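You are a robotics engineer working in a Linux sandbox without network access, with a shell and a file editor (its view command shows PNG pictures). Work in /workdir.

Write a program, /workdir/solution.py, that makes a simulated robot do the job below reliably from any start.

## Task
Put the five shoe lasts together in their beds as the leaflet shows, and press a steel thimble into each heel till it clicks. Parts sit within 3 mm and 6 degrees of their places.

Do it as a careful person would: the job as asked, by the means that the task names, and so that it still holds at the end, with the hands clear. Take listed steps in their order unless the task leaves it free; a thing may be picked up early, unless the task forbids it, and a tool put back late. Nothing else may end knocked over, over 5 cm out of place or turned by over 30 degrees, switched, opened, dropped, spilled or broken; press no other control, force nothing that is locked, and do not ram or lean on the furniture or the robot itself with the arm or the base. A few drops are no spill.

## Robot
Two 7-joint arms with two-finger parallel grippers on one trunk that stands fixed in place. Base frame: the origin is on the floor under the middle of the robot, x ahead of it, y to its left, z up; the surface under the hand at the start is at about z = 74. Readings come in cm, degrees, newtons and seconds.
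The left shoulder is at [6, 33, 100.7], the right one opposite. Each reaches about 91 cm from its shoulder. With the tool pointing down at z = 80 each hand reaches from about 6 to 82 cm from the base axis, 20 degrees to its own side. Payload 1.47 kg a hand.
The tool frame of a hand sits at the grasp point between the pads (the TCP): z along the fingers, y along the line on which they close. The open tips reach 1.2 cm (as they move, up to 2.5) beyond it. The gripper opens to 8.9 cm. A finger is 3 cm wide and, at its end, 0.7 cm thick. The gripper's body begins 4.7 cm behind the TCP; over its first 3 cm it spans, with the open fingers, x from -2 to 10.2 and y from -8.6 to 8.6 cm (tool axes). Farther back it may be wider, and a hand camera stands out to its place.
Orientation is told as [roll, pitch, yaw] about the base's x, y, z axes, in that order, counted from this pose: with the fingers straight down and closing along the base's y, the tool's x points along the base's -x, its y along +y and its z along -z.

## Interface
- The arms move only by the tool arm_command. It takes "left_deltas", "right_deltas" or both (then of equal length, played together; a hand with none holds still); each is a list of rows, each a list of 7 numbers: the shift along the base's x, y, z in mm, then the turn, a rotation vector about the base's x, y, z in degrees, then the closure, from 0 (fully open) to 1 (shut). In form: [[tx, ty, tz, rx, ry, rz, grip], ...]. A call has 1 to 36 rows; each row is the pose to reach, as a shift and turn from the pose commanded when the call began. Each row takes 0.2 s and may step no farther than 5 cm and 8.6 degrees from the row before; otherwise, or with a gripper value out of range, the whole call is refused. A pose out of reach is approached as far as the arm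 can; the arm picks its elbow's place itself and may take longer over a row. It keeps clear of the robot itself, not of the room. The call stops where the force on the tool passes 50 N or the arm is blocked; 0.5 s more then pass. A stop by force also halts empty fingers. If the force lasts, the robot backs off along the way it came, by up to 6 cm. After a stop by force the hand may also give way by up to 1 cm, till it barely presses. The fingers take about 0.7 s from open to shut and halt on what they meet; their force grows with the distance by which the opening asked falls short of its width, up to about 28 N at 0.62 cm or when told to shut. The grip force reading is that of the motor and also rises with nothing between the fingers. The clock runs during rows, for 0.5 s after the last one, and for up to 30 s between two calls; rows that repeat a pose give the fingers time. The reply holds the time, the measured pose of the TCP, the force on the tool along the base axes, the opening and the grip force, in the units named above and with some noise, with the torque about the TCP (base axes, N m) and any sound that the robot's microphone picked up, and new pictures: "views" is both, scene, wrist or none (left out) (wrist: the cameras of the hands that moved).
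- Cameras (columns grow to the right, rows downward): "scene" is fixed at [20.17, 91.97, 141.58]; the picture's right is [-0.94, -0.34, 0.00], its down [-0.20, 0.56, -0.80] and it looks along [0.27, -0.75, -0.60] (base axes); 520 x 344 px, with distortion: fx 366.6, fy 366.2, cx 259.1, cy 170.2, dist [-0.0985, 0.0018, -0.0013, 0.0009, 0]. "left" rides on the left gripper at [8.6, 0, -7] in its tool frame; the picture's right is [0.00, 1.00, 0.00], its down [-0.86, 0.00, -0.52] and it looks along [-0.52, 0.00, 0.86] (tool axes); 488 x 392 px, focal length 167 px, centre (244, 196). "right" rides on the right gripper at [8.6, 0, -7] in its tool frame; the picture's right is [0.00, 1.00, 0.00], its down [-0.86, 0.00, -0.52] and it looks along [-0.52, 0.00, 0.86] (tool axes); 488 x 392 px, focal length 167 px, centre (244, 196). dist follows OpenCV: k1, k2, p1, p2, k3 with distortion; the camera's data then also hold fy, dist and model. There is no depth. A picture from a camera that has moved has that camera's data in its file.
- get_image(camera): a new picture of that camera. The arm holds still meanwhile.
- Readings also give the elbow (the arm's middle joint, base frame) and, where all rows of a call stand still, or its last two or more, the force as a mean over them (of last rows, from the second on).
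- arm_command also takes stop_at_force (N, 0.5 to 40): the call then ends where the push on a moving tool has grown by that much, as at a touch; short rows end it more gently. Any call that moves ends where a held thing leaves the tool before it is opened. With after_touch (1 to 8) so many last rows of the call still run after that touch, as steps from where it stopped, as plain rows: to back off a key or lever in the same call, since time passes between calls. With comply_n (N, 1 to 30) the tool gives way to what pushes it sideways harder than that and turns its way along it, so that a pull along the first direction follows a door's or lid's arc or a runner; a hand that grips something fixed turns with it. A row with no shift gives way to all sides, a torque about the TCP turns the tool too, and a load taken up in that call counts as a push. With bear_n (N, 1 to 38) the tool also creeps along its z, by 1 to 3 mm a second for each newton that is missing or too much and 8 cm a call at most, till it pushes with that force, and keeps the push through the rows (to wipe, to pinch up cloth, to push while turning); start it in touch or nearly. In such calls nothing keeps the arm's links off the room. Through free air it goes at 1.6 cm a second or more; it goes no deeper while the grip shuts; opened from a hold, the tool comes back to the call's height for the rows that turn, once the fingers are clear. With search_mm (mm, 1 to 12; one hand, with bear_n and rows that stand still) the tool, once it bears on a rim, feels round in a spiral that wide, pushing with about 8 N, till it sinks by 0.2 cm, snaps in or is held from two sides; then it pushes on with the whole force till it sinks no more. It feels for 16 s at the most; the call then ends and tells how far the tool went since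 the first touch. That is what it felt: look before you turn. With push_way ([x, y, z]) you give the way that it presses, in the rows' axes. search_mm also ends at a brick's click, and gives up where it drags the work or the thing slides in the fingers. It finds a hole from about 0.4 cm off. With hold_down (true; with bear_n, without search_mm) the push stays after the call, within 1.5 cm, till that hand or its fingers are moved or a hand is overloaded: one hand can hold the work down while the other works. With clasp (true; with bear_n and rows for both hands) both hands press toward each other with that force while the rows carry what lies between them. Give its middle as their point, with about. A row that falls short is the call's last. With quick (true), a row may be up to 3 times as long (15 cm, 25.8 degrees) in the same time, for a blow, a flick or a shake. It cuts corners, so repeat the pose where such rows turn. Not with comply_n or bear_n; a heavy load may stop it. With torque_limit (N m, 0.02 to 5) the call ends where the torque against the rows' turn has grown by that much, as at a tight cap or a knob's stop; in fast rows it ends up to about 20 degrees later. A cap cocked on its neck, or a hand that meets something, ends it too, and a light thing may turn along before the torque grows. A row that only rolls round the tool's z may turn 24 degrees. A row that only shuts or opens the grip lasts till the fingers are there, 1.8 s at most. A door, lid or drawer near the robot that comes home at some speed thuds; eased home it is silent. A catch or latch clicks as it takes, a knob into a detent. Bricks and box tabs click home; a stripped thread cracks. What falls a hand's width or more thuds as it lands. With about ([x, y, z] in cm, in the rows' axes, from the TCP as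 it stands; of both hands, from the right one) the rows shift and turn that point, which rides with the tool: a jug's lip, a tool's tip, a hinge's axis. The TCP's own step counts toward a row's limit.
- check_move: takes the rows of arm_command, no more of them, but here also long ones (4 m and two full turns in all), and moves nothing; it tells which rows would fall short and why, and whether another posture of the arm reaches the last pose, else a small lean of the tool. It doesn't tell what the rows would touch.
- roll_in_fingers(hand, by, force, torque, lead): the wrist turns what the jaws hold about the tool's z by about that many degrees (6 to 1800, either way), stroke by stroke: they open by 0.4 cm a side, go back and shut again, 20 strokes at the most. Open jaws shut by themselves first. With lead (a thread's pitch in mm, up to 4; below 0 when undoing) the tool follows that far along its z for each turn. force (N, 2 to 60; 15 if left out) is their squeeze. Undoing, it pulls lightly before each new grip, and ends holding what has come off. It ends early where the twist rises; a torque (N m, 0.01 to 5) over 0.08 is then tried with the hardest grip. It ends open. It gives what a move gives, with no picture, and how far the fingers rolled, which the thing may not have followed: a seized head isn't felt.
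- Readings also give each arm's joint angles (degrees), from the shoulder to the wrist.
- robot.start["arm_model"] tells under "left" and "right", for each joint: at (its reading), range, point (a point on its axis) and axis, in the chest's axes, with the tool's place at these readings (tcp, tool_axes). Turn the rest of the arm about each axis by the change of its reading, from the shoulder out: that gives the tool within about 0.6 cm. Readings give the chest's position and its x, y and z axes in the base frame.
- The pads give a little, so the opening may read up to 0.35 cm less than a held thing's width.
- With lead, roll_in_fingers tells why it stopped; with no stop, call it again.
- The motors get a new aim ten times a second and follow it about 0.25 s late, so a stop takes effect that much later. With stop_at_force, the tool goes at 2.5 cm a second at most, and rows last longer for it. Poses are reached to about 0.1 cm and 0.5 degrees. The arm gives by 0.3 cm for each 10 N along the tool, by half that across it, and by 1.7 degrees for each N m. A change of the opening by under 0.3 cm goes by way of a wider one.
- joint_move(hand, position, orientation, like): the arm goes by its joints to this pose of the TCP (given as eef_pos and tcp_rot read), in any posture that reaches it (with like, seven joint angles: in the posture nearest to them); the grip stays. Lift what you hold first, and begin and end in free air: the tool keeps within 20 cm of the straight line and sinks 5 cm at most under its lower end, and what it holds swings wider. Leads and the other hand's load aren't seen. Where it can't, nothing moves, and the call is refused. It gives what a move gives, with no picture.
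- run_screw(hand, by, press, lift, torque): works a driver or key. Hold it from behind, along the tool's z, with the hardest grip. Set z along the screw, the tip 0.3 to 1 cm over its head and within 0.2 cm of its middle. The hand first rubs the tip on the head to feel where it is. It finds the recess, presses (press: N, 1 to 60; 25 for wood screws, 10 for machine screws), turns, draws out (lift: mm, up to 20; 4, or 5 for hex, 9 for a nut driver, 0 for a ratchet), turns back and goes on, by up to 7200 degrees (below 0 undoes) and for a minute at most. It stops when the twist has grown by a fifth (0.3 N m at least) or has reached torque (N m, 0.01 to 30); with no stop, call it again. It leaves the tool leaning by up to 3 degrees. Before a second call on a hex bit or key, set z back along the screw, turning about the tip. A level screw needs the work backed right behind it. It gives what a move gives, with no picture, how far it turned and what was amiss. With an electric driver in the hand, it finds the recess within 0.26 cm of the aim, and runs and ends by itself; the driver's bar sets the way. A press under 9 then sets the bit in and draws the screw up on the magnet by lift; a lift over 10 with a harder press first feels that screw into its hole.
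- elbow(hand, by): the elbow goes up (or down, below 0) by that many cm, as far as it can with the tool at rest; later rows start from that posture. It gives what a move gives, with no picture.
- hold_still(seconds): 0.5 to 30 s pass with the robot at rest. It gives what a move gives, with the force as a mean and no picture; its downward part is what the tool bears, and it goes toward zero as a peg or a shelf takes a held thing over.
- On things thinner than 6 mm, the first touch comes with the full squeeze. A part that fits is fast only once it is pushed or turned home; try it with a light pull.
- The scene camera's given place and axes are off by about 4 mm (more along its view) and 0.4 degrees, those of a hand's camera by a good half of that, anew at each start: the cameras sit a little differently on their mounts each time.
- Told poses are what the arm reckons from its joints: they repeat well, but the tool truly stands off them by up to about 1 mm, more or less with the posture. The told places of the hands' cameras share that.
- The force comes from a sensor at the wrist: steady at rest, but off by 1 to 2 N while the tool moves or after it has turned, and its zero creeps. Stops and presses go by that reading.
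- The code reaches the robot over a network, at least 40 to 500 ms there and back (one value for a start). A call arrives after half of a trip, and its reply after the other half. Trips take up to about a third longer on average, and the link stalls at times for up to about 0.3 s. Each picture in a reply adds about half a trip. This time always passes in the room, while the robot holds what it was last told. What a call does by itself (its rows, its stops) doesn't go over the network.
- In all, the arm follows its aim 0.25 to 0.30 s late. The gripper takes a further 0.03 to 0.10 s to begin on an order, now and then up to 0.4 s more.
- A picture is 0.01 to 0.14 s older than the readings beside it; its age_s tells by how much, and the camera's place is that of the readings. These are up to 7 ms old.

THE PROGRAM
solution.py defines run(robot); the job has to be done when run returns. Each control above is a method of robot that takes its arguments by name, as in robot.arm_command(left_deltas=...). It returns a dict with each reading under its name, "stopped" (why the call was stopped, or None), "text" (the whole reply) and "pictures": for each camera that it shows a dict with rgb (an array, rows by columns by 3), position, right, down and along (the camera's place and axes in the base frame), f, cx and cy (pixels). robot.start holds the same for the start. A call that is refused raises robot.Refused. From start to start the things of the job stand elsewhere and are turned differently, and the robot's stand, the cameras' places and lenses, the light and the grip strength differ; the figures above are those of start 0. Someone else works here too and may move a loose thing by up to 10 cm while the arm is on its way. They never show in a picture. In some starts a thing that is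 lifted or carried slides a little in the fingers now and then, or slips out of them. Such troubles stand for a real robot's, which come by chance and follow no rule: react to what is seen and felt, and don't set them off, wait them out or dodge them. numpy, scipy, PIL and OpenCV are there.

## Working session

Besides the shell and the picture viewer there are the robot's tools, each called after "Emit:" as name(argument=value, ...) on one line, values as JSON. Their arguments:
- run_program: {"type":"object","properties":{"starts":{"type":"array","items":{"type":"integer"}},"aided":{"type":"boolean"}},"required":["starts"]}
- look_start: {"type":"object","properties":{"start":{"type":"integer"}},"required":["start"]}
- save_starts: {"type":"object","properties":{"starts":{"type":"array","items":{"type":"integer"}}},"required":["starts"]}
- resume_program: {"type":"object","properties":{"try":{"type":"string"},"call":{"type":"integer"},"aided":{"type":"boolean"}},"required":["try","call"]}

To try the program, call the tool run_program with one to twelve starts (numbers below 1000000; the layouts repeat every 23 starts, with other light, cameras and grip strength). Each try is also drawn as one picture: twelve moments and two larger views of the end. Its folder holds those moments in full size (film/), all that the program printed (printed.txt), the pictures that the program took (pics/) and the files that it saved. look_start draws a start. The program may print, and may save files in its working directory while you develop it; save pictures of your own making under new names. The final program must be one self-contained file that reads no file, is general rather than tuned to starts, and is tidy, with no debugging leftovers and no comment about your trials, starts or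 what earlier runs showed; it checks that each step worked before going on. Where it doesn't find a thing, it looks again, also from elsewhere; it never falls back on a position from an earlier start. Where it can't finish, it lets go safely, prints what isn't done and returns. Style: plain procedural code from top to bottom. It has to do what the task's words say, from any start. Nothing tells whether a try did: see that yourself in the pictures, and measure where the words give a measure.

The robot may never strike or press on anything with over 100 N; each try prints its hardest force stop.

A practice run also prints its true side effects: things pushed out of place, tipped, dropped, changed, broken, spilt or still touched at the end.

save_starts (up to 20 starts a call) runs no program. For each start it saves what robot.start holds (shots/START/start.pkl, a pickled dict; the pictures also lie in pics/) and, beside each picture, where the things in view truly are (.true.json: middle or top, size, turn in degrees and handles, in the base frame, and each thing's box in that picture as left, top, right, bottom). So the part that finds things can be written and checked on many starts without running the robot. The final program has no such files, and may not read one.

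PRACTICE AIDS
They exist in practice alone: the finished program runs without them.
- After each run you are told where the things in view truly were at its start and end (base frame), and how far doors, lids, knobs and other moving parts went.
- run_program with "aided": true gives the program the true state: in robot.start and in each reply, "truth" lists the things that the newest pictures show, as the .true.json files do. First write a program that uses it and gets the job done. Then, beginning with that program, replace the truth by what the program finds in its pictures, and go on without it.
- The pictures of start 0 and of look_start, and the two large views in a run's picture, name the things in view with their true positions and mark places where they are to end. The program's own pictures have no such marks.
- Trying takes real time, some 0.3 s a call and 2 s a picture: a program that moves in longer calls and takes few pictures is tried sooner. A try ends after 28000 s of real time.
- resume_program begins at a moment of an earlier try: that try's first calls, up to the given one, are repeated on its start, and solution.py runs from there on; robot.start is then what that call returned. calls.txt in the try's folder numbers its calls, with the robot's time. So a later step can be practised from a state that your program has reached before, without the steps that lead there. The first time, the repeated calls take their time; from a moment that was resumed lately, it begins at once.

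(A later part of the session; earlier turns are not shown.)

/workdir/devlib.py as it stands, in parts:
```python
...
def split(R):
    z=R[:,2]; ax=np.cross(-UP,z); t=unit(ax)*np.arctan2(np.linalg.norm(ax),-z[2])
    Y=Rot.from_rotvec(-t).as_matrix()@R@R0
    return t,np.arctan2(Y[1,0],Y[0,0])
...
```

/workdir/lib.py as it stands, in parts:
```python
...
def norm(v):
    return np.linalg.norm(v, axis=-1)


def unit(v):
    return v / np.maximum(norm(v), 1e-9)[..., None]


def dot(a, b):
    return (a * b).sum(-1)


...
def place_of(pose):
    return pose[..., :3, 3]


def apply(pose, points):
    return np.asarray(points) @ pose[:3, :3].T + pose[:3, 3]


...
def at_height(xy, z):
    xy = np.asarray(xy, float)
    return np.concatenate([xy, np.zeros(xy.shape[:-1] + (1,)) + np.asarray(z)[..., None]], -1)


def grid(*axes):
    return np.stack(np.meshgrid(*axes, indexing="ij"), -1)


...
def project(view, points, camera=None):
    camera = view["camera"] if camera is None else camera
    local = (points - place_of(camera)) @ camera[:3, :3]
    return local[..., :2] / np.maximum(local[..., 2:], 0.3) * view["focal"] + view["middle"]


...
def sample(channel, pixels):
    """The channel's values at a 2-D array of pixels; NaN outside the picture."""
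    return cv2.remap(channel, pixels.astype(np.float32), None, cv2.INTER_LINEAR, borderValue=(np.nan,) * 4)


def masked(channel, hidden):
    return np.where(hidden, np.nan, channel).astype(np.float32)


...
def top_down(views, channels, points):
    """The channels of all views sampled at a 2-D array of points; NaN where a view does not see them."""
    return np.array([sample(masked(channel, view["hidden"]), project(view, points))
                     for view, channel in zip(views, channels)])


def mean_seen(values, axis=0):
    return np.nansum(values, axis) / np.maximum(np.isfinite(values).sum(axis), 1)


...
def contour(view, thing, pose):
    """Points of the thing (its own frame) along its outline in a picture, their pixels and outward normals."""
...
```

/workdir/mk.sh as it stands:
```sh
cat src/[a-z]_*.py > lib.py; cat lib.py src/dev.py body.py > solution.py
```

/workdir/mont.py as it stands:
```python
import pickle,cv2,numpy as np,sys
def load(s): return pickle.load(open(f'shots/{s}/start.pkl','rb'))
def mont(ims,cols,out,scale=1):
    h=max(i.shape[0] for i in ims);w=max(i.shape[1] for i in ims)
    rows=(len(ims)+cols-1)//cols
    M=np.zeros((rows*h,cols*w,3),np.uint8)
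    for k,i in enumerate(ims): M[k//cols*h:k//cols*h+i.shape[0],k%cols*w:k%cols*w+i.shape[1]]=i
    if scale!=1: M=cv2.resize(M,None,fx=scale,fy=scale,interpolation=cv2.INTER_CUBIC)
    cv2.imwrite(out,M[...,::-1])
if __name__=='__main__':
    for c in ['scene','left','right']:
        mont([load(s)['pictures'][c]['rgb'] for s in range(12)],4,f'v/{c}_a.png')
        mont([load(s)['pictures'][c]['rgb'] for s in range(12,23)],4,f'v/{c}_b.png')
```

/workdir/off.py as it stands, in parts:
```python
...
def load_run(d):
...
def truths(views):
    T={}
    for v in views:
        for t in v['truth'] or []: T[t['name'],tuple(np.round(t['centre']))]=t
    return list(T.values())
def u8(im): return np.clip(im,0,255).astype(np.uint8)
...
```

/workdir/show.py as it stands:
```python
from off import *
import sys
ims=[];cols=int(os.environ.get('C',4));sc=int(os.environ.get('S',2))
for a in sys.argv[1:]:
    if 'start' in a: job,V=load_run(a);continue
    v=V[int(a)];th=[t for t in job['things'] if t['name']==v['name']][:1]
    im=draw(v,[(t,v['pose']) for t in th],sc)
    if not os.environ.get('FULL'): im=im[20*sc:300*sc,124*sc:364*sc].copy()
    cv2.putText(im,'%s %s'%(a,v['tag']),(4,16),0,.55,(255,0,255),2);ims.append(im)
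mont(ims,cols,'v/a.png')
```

View /workdir/v/a.png

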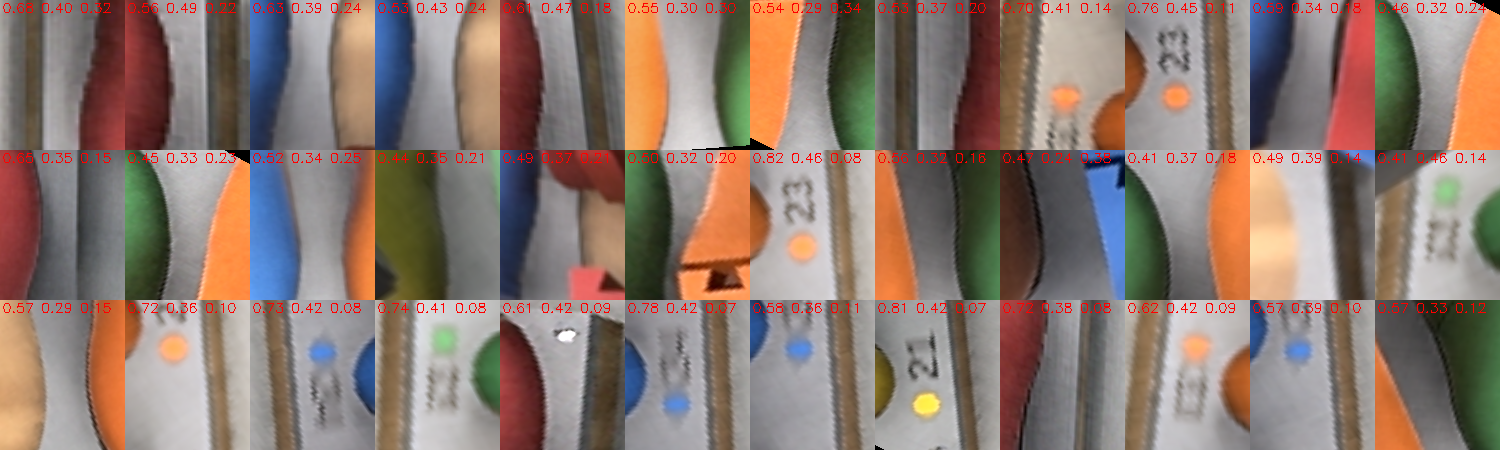

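```bash
cd /workdir && cat > t25.py <<'E'
exec(open('t24.py').read().split("R=[e for")[0])
def sides(views,pose):
    S=[[],[],[],[]]
    for view in views:
        level = cv2.GaussianBlur(np.log(view["image"] + 20), (0, 0), 0.6)
        level = np.dstack([level.mean(2), 2 * (level[..., 2] - level[..., 1])])
        slope=masked(np.dstack(np.gradient(level, axis=(1, 0))), view["hidden"][..., None])
        points, _, normals = contour(view, th, pose)
        seen = sample(slope, project(view, apply(pose, points))[None])[0]
        square = norm(seen[..., :2] * normals[:, :1] + seen[..., 2:] * normals[:, 1:]) ** 2
        whole = dot(seen, seen)
        s=(1.5 * square - 0.5 * whole) / (whole + 0.04 * np.sqrt(whole) + 1e-9)
        a=unit(np.diff(project(view,apply(pose,[[0,0,0],[0,0,2.8]])),axis=0)[0]);b=a[::-1]*(1,-1)
        for k,d in enumerate((a,-a,b,-b)): S[k]+=list(s[normals@d>.8])
    return np.array([mean_seen(np.array(s)) for s in S])
for e in L: e['s']=sides(e['views'],e['fit'])
R=[e for e in L if e['real'] and e['real']['tilt']>45 and e['clarity']>.3];F=[e for e in L if not e['real']]
for e in R: print(e['run'],len(e['g']),'%.2f %.2f'%(e['score'],e['clarity']),e['m'],e['s'])
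F.sort(key=lambda e:-e['score']*e['clarity'])
print()
for e in F[:60:3]: print(e['run'],len(e['g']),'%.2f %.2f'%(e['score'],e['clarity']),e['m'],e['s'])
for name,key in dict(a=lambda e:e['score']*e['s'].min(),b=lambda e:e['score']*e['s'][:2].mean(),c=lambda e:e['score']*e['s'][:2].min()*min(e['m'][0]/.3,1),d=lambda e:e['score']*e['s'][:2].mean()*min(e['m'][0]/.3,1),
   e=lambda e:e['score']*e['s'][:2].mean()*np.clip(e['m'].sum()/.5,0.2,1),f=lambda e:e['s'][:2].mean()*e['m'][0]).items():
    print(name,np.array(sorted(map(key,R))));print('  ',np.array(sorted(map(key,F))[::-1][:25]))
E
python t25.py
```

```text
023_start5 22 0.86 0.54 [0.87 0.5 ] [0.63 0.33 0.56 0.59]
023_start5 3 0.74 0.49 [ 0.25 -0.06] [0.55 0.31 0.63 0.43]
023_start16 22 0.82 0.53 [0.37 0.16] [0.62 0.27 0.62 0.54]
023_start16 3 0.77 0.52 [0.29 0.08] [0.5  0.42 0.62 0.47]
023_start16 3 0.90 0.49 [0.68 0.3 ] [0.41 0.41 0.57 0.51]
023_start16 3 0.94 0.52 [0.75 0.4 ] [0.55 0.32 0.57 0.58]
023_start16 3 0.79 0.51 [0.55 0.24] [0.61 0.41 0.38 0.62]
013_start0 22 0.99 0.47 [0.73 0.45] [0.49 0.21 0.6  0.55]
013_start5 22 0.86 0.54 [0.86 0.48] [0.64 0.33 0.58 0.57]
013_start5 3 0.67 0.45 [0.47 0.45] [0.69 0.62 0.33 0.29]
013_start5 3 1.00 0.66 [0.99 0.74] [0.91 0.71 0.62 0.52]
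013_start5 3 0.69 0.48 [0.98 0.34] [0.69 0.75 0.44 0.41]
013_start5 3 0.45 0.33 [0.96 0.49] [0.35 0.45 0.32 0.37]
019_start0 22 1.02 0.47 [0.71 0.44] [0.52 0.28 0.61 0.53]
019_start0 3 0.85 0.47 [0.35 0.27] [0.41 0.38 0.52 0.61]
019_start0 3 0.88 0.50 [0.44 0.3 ] [0.52 0.31 0.61 0.55]
019_start0 3 0.49 0.45 [0.28 0.2 ] [0.33 0.45 0.48 0.61]
019_start0 3 0.44 0.45 [0.28 0.21] [0.58 0.41 0.53 0.56]
019_start0 3 0.48 0.43 [0.31 0.23] [0.33 0.46 0.48 0.55]
019_start0 3 0.48 0.47 [0.3  0.21] [0.54 0.47 0.52 0.59]
019_start0 3 0.45 0.45 [0.29 0.23] [0.46 0.47 0.5  0.59]
019_start0 3 0.90 0.49 [0.4  0.33] [0.31 0.51 0.5  0.63]

023_start5 3 0.87 0.53 [ 0.07 -0.31] [ 0.   -0.17  0.71  0.48]
019_start0 3 0.89 0.46 [ 0.   -0.56] [ 0.22 -0.16  0.82  0.6 ]
023_start21 3 0.78 0.51 [ 0.03 -0.25] [ 0.   -0.04  0.78  0.38]
023_start5 3 0.77 0.51 [ 0.11 -0.28] [ 0.48 -0.19  0.48  0.74]
023_start16 3 0.82 0.46 [0.34 0.08] [0.01 0.11 0.5  0.79]
023_start21 3 0.86 0.43 [0.36 0.05] [0.05 0.18 0.41 0.8 ]
023_start21 3 0.77 0.45 [0.22 0.02] [ 0.2  -0.02  0.81  0.5 ]
013_start5 3 0.91 0.38 [ 0.42 -0.03] [0.03 0.14 0.35 0.69]
023_start5 3 0.81 0.42 [0.4  0.07] [0.02 0.01 0.42 0.81]
023_start21 3 0.82 0.40 [0.23 0.05] [0.34 0.02 0.76 0.32]
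023_start21 3 0.78 0.41 [ 0.34 -0.01] [0.15 0.08 0.74 0.38]
023_start21 3 0.71 0.45 [0.36 0.05] [0.11 0.13 0.83 0.36]
013_start5 3 0.80 0.39 [ 0.   -0.14] [ 0.   -0.1   0.7   0.23]
023_start5 3 0.73 0.42 [0.28 0.08] [ 0.19 -0.01  0.75  0.51]
023_start21 3 0.70 0.44 [0.24 0.02] [-0.01  0.22  0.44  0.76]
023_start21 3 0.70 0.43 [0.27 0.05] [0.08 0.05 0.4  0.82]
023_start21 3 0.69 0.43 [0.21 0.02] [0.08 0.18 0.44 0.73]
023_start5 3 0.61 0.47 [0.68 0.18] [-0.06 -0.16  0.79  0.82]
023_start21 3 0.66 0.44 [0.33 0.03] [0.06 0.01 0.39 0.83]
023_start21 3 0.83 0.34 [0. 0.] [-0.07 -0.18  0.09  0.79]
a [0.14 0.16 0.16 0.18 0.19 0.21 0.21 0.22 0.23 0.23 0.27 0.28 0.28 0.28 0.29 0.29 0.3  0.3  0.32 0.32 0.37 0.52]
   [0.15 0.13 0.13 0.12 0.12 0.12 0.11 0.11 0.11 0.11 0.11 0.1  0.1  0.1  0.1  0.1  0.1  0.1  0.09 0.09 0.09 0.09 0.09 0.09 0.09]
b [0.18 0.19 0.19 0.21 0.22 0.24 0.32 0.33 0.35 0.35 0.37 0.37 0.37 0.37 0.4  0.41 0.41 0.41 0.42 0.44 0.5  0.81]
   [0.22 0.17 0.17 0.17 0.16 0.16 0.16 0.16 0.16 0.16 0.15 0.15 0.15 0.15 0.15 0.15 0.15 0.14 0.14 0.14 0.14 0.14 0.14 0.14 0.14]
c [0.15 0.16 0.16 0.16 0.19 0.2  0.21 0.22 0.22 0.27 0.28 0.28 0.29 0.29 0.3  0.31 0.32 0.32 0.37 0.42 0.47 0.7 ]
   [0.11 0.1  0.09 0.08 0.08 0.08 0.07 0.07 0.07 0.07 0.07 0.07 0.07 0.07 0.07 0.07 0.06 0.06 0.06 0.06 0.06 0.06 0.06 0.05 0.05]
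d [0.18 0.18 0.19 0.2  0.2  0.24 0.27 0.33 0.34 0.35 0.37 0.37 0.37 0.37 0.4  0.41 0.41 0.41 0.42 0.44 0.5  0.81]
   [0.21 0.15 0.14 0.14 0.12 0.12 0.12 0.11 0.11 0.11 0.1  0.1  0.1  0.1  0.1  0.1  0.09 0.09 0.09 0.09 0.09 0.09 0.09 0.09 0.09]
e [0.12 0.18 0.18 0.19 0.21 0.21 0.24 0.26 0.33 0.35 0.37 0.37 0.37 0.37 0.4  0.41 0.41 0.41 0.42 0.44 0.5  0.81]
   [0.14 0.13 0.12 0.1  0.1  0.08 0.08 0.08 0.08 0.07 0.07 0.07 0.07 0.07 0.07 0.06 0.06 0.06 0.06 0.06 0.06 0.06 0.06 0.06 0.06]
f [0.11 0.11 0.12 0.13 0.13 0.14 0.14 0.15 0.17 0.17 0.18 0.25 0.28 0.28 0.29 0.31 0.33 0.39 0.42 0.42 0.7  0.8 ]
   [0.14 0.08 0.08 0.08 0.07 0.06 0.06 0.06 0.06 0.05 0.05 0.05 0.05 0.05 0.05 0.05 0.05 0.05 0.05 0.05 0.05 0.05 0.05 0.05 0.05]
```

```bash
cd /workdir && cat > t26.py <<'E'
from off import *
job,V=load_run('023_start21')
print(place_of(job['plate']))
print([t for t in truths(V[:24]) if 'last ' not in t['name'] and 'steel' not in t['name']][:6])
pts=apply(job['plate'],at_height(grid(np.arange(13,-13,-.04),np.arange(22,-22,-.04)),0.5))
ims=top_down(V[2:24],[v['image'][...,2] for v in V[2:24]],pts)
w=np.array([unit(place_of(v['camera'])-pts)[...,2]**8 for v in V[2:24]])*np.isfinite(ims)
im=(np.nan_to_num(ims)*w).sum(0)/w.sum(0)
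xs=np.arange(13,-13,-.04);ys=np.arange(22,-22,-.04)
p=np.gradient(np.median(im[:,100:-100],1));print(xs[p[:100].argmax()],xs[-130:][p[-130:].argmin()])
p=np.gradient(np.median(im[70:-100],0));print(ys[p[:100].argmax()],ys[-100:][p[-100:].argmin()])
cv2.imwrite('v/a.png',u8(im*1.3))
E
python t26.py
```

```text
[67.65  7.96 75.2 ]
[{'name': 'thimble block', 'centre': [52.5, 8.0, 74.8], 'size': [25.0, 4.0, 1.6], 'yaw': -90.0, 'tilt': 0, 'foot_top_z': [74.0, 75.6]}, {'name': 'cream jar', 'centre': [54.5, 64.5, 75.5], 'size': [4.4, 4.4, 3.0], 'yaw': -90.0, 'tilt': 0, 'foot_top_z': [74.0, 77.0]}, {'name': 'shoe brush', 'centre': [72.0, 64.5, 75.3], 'size': [2.6, 8.5, 2.6], 'yaw': -86.0, 'tilt': 0, 'foot_top_z': [74.0, 76.6]}, {'name': 'leaflet', 'centre': [101.9, 15.6, 87.3], 'size': [42.0, 19.3, 26.5], 'yaw': -91.0, 'tilt': 0, 'foot_top_z': [74.0, 100.5]}]
10.880000000000045 -9.119999999999528
19.20000000000006 -19.19999999999912
```

View /workdir/v/a.png

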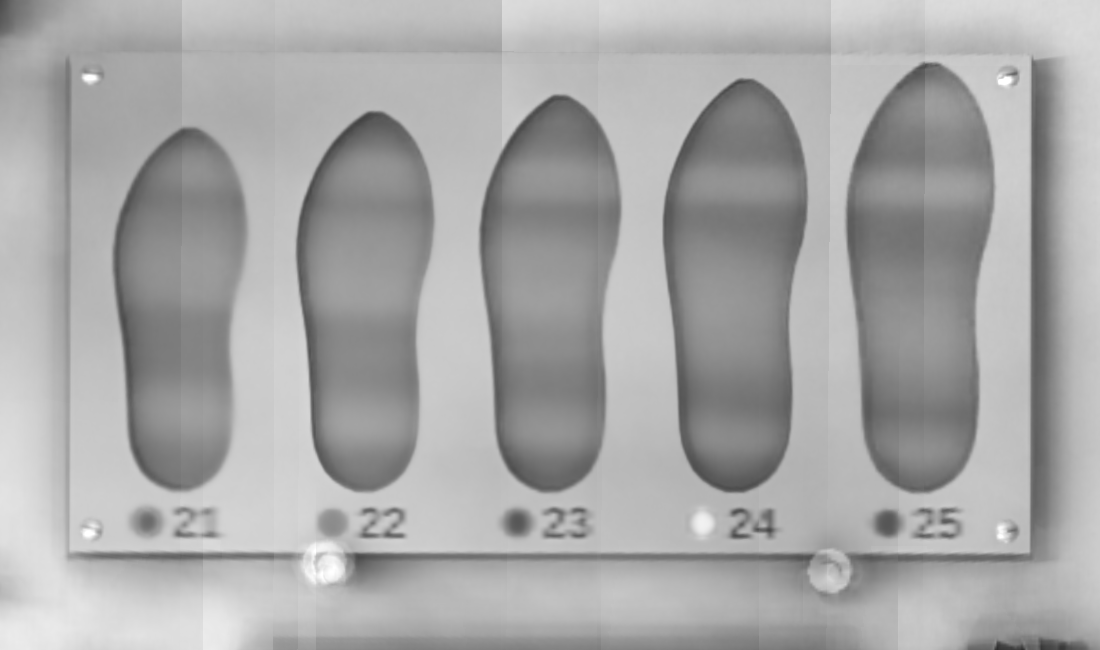

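```bash
cd /workdir && grep -n "" runs/023_start16/printed.txt | sed -n '/plan thimble/,$p' | grep -v "thimble 0.[012]" | cut -c1-190 | grep -v ":hold\|:hole\|:press\|heard\|:lead" | head -90
```

```text
181:plan thimble {'cost': 47.31, 'hand': 'right', 'opening': 4.6, 'width': 1.4, 'square': 'True', 'direct': 'True'} [ 0.77  0.16 -0.62] [0.6  0.13 0.79]
182:ends [0.6  0.54]
183:check thimble 0.6 [0.25 0.09 0.  ]
184:   [263] shot 92 hover thimble est-true [0.16 0.09 0.01] yaw -169.3/175 tilt 85.4/85 [46.2, 13.6, 74.7]
185:gap 1.16 1.16
187:   [268] shot 94 held thimble est-true [ 0.08  0.12 -0.15] yaw -168.8/-157 tilt 85.3/93 [46.1, 13.6, 77.3]
188:staging 4.38 (array([ 54.11, -23.36,  74.11]), array([0.  , 0.18, 0.98]))
190:   [272] shot 95 held thimble est-true [ 0.06  0.21 -0.08] yaw 90.2/15 tilt 10.3/18 [54.1, -23.3, 82.5]
191:  [274] stop: [[54.09, -25.17, 76.94]] in row 13 (right hand): the force on the tool changed by as much as was asked; the
192:seat red heel 3 0.97 [-0.03  0.   -0.01] [-0.41  0.3   2.11]
193:thimble 0.4 0.52 [0.52 0.39] [ 54.09 -22.25  74.72] [-0.03  1.    0.08]
194:plan thimble {'cost': 5.9, 'hand': 'left', 'opening': 2.8, 'width': 1.6, 'square': 'True', 'direct': 'True'} [ 0.04  0.17 -0.98] [0.25 0.95 0.17]
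195:check thimble 0.53 [-0.09 -0.05  0.  ]
196:   [287] shot 99 hover thimble est-true [-0.07 -0.11  0.  ] yaw 0.0/2 tilt 0.0/0 [38.1, 11.8, 75.4]
197:gap 1.56 1.56
199:   [292] shot 101 held thimble est-true [-0.06 -0.07 -0.07] yaw -0.0/2 tilt 0.1/1 [38.1, 11.8, 77.9]
201:   [295] shot 102 held thimble est-true [-0.06  0.05 -0.06] yaw -75.0/-73 tilt 0.1/1 [51.9, 17.8, 85.8]
204:   [297] shot 103 held thimble est-true [-0.07  0.01 -0.04] yaw -75.5/-73 tilt 0.3/1 [53.8, 17.6, 82.8]
206:   [301] shot 104 held thimble est-true [-0.06  0.03  0.02] yaw -75.0/-73 tilt 0.3/1 [53.9, 17.8, 81.1]
210:plan thimble {'cost': 0.0, 'hand': 'left', 'opening': 4.8, 'width': 1.6, 'square': 'True', 'direct': 'True'} [ 0.  0. -1.] [ 0.97 -0.26  0.  ]
211:check thimble 0.57 [-0.06  0.01  0.  ]
212:   [311] shot 105 hover thimble est-true [ 0.   -0.05  0.  ] yaw 0.0/5 tilt 0.0/0 [36.7, 8.4, 75.4]
213:PICK FAILED None
214:thimble 0.44 0.49 [0.4  0.49] [37.7   1.82 74.72] [ 0.22 -0.97  0.08]
215:plan thimble {'cost': 110.62, 'hand': 'left', 'opening': 3.4, 'width': 1.4, 'square': 'False', 'direct': 'False'} [ 0.26  0.3  -0.92] [-0.11 -0.94 -0.33]
216:ends [0.55 0.41]
217:check thimble 0.55 [-0.57 -0.1   0.  ]
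218:   [324] shot 110 hover thimble est-true [-0.32 -0.09  0.01] yaw -65.5/-15 tilt 85.4/85 [37.7, 2.0, 74.7]
219:gap 1.2 1.2
221:   [329] shot 112 held thimble est-true [-0.08 -0.08  0.06] yaw -67.5/77 tilt 85.6/86 [37.4, 2.0, 77.0]
222:  [330] stop: [[36.82, 1.98, 77.31]] in row 20 (left hand): the force on the tool changed by as much as was asked; the 
223:PICK FAILED None
224:MOVED thimble
225:thimble 0.49 0.52 [0.4  0.52] [34.97 -1.82 74.72] [ 0.25 -0.97  0.08]
226:thimble 0.4 0.51 [0.48 0.51] [37.53  1.82 74.72] [ 0.05 -1.    0.08]
227:plan thimble {'cost': 49.14, 'hand': 'right', 'opening': 2.8, 'width': 1.6, 'square': 'True', 'direct': 'True'} [-0.04  0.71 -0.71] [-0.04  0.71  0.71]
228:ends [0.65 0.52]
229:check thimble 0.65 [-0.06  0.2   0.  ]
230:   [343] shot 116 hover thimble est-true [0.04 0.12 0.01] yaw -88.1/74 tilt 85.4/85 [37.4, 2.0, 74.7]
231:gap 1.56 1.56
233:   [348] shot 118 held thimble est-true [-0.08  0.07  0.06] yaw -88.3/75 tilt 85.3/85 [37.5, 2.1, 77.1]
234:staging 11.46 (array([ 48.11, -27.09,  74.  ]), array([0., 0., 1.]))
235:REFUSED joint_move it found no way there; nothing moved
237:   [354] shot 119 held thimble est-true [ 0.03  0.06 -0.11] yaw 90.2/-164 tilt 0.3/0 [48.1, -27.1, 82.5]
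238:  [356] stop: [[48.1, -29.23, 77.5]] in row 15 (right hand): the force on the tool changed by as much as was asked; the
239:check thimble 0.75 [-0.05 -0.11  0.  ]
240:   [359] shot 120 staged thimble est-true [ 0.07 -0.1   0.  ] yaw 90.0/-164 tilt 0.0/0 [48.0, -27.1, 75.4]
241:plan thimble {'cost': 33.65, 'hand': 'right', 'opening': 4.8, 'width': 1.6, 'square': 'True', 'direct': 'True'} [-0.15  0.6  -0.79] [ 0.19 -0.76 -0.62]
242:ends [0.64 0.45]
243:check thimble 0.64 [-0.03  0.15  0.  ]
244:   [364] shot 121 hover thimble est-true [0.01 0.03 0.01] yaw -76.1/101 tilt 85.4/85 [34.9, -1.6, 74.7]
245:gap 1.59 1.59
247:   [369] shot 123 held thimble est-true [0.04 0.06 0.01] yaw -76.0/102 tilt 85.5/84 [34.9, -1.6, 77.2]
248:staging 15.62 (array([ 58.11, -29.09,  74.  ]), array([0., 0., 1.]))
250:   [372] shot 124 held thimble est-true [ 0.04 -0.11  0.02] yaw -59.9/96 tilt 0.0/1 [58.0, -29.0, 82.3]
251:  [374] stop: [[57.1, -27.19, 77.41]] in row 14 (right hand): the force on the tool changed by as much as was asked; the
252:check thimble 0.58 [ 0.07 -0.09  0.  ]
253:   [377] shot 125 staged thimble est-true [ 0.09 -0.18  0.  ] yaw -60.0/96 tilt 0.0/0 [58.1, -29.0, 75.4]
254:plan thimble {'cost': 48.48, 'hand': 'left', 'opening': 2.8, 'width': 1.6, 'square': 'True', 'direct': 'True'} [ 0.01 -0.17 -0.98] [-0.03  0.98 -0.17]
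255:ends [0.61 0.44]
256:check thimble 0.61 [-0.14  0.05  0.  ]
257:   [381] shot 126 hover thimble est-true [-0.06  0.    0.01] yaw 87.9/72 tilt 85.4/85 [54.1, -22.3, 74.7]
258:gap 1.56 1.56
260:   [386] shot 128 held thimble est-true [-0.03  0.04 -0.  ] yaw 87.7/73 tilt 85.5/85 [54.1, -22.4, 77.2]
261:staging 30.88 (array([62.11, 31.18, 74.11]), array([-0.  , -0.18,  0.98]))
262:REFUSED joint_move it found no way there; nothing moved
264:   [392] shot 129 held thimble est-true [ 0.09 -0.01  0.09] yaw -90.0/-165 tilt 10.4/10 [62.0, 30.9, 82.4]
265:  [394] stop: [[62.12, 32.68, 77.7]] in row 13 (left hand): the force on the tool changed by as much as was asked; the 
266:thimble 0.83 0.69 [0.69 0.52] [62.07 31.14 75.5 ] [0. 0. 1.]
267:plan thimble {'cost': 0.0, 'hand': 'left', 'opening': 4.8, 'width': 1.6, 'square': 'True', 'direct': 'True'} [ 0.  0. -1.] [-0.26 -0.97  0.  ]
268:check thimble 0.74 [-0.02  0.02  0.  ]
269:   [407] shot 133 hover thimble est-true [ 0.05 -0.04  0.  ] yaw 0.0/-165 tilt 0.0/0 [62.0, 31.2, 75.4]
270:gap 1.56 1.56
272:   [412] shot 135 held thimble est-true [-0.04  0.01 -0.04] yaw -0.0/-165 tilt 0.0/0 [62.1, 31.2, 77.9]
274:   [416] shot 136 held thimble est-true [ 0.07 -0.   -0.05] yaw -149.9/45 tilt 0.1/0 [53.6, 10.5, 85.7]
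277:   [418] shot 137 held thimble est-true [ 0.02 -0.1   0.08] yaw -149.9/45 tilt 0.1/0 [53.7, 10.4, 82.8]
279:   [421] shot 138 held thimble est-true [ 0.07 -0.1   0.07] yaw -149.8/45 tilt 0.4/0 [53.6, 10.5, 81.0]
283:plan thimble {'cost': 0.0, 'hand': 'right', 'opening': 4.8, 'width': 1.6, 'square': 'True', 'direct': 'True'} [ 0.  0. -1.] [ 0.71 -0.71  0.  ]
284:check thimble 0.66 [-0.03  0.    0.  ]
285:   [432] shot 139 hover thimble est-true [ 0.01 -0.04  0.  ] yaw 0.0/-12 tilt 0.0/0 [64.2, -24.7, 75.4]
286:gap 1.56 1.56
288:   [437] shot 141 held thimble est-true [ 0.02 -0.06 -0.03] yaw 0.1/-12 tilt 0.0/1 [64.2, -24.7, 77.9]
290:   [441] shot 142 held thimble est-true [0.   0.   0.03] yaw 179.8/168 tilt 0.2/1 [53.8, 3.0, 85.7]
293:   [443] shot 143 held thimble est-true [ 0.07 -0.03  0.02] yaw -179.7/168 tilt 0.2/1 [53.7, 3.0, 82.8]
295:   [445] shot 144 held thimble est-true [-0.02  0.03  0.02] yaw -179.7/168 tilt 0.2/1 [53.8, 3.0, 81.1]
299:plan thimble {'cost': 0.0, 'hand': 'right', 'opening': 4.8, 'width': 1.6, 'square': 'True', 'direct': 'True'} [ 0.  0. -1.] [0.71 0.71 0.  ]
300:check thimble 0.58 [-0.01  0.1   0.  ]
301:   [455] shot 145 hover thimble est-true [ 0.06 -0.01  0.  ] yaw 90.0/-164 tilt 0.0/0 [48.0, -27.1, 75.4]
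302:gap 1.56 1.56
304:   [460] shot 147 held thimble est-true [ 0.05  0.03 -0.  ] yaw 90.0/-164 tilt 0.1/0 [48.0, -27.1, 77.9]
```

```bash
cd /workdir && sed -n 210,226p runs/023_start16/printed.txt | cut -c1-200; python show.py 023_start16 105 106 110 111 112 94; sed -n 308,320p runs/023_start16/calls.txt | cut -c1-250
```

```text
plan thimble {'cost': 0.0, 'hand': 'left', 'opening': 4.8, 'width': 1.6, 'square': 'True', 'direct': 'True'} [ 0.  0. -1.] [ 0.97 -0.26  0.  ]
check thimble 0.57 [-0.06  0.01  0.  ]
   [311] shot 105 hover thimble est-true [ 0.   -0.05  0.  ] yaw 0.0/5 tilt 0.0/0 [36.7, 8.4, 75.4]
PICK FAILED None
thimble 0.44 0.49 [0.4  0.49] [37.7   1.82 74.72] [ 0.22 -0.97  0.08]
plan thimble {'cost': 110.62, 'hand': 'left', 'opening': 3.4, 'width': 1.4, 'square': 'False', 'direct': 'False'} [ 0.26  0.3  -0.92] [-0.11 -0.94 -0.33]
ends [0.55 0.41]
check thimble 0.55 [-0.57 -0.1   0.  ]
   [324] shot 110 hover thimble est-true [-0.32 -0.09  0.01] yaw -65.5/-15 tilt 85.4/85 [37.7, 2.0, 74.7]
gap 1.2 1.2
hold 0.18 [0.14 0.   0.1 ] [-0.  0.  0.] 1.2
   [329] shot 112 held thimble est-true [-0.08 -0.08  0.06] yaw -67.5/77 tilt 85.6/86 [37.4, 2.0, 77.0]
  [330] stop: [[36.82, 1.98, 77.31]] in row 20 (left hand): the force on the tool changed by as much as was asked; the 
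PICK FAILED None
MOVED thimble
thimble 0.49 0.52 [0.4  0.52] [34.97 -1.82 74.72] [ 0.25 -0.97  0.08]
thimble 0.4 0.51 [0.48 0.51] [37.53  1.82 74.72] [ 0.05 -1.    0.08]
308 519.4 s arm_command
309 520.8 s arm_command
310 523.0 s joint_move
311 523.1 s get_image
312 527.9 s arm_command
313 528.1 s get_image
314 530.5 s arm_command
315 534.2 s joint_move
316 535.5 s arm_command
317 535.6 s get_image
318 537.4 s arm_command
319 537.6 s get_image
320 539.4 s arm_command
```

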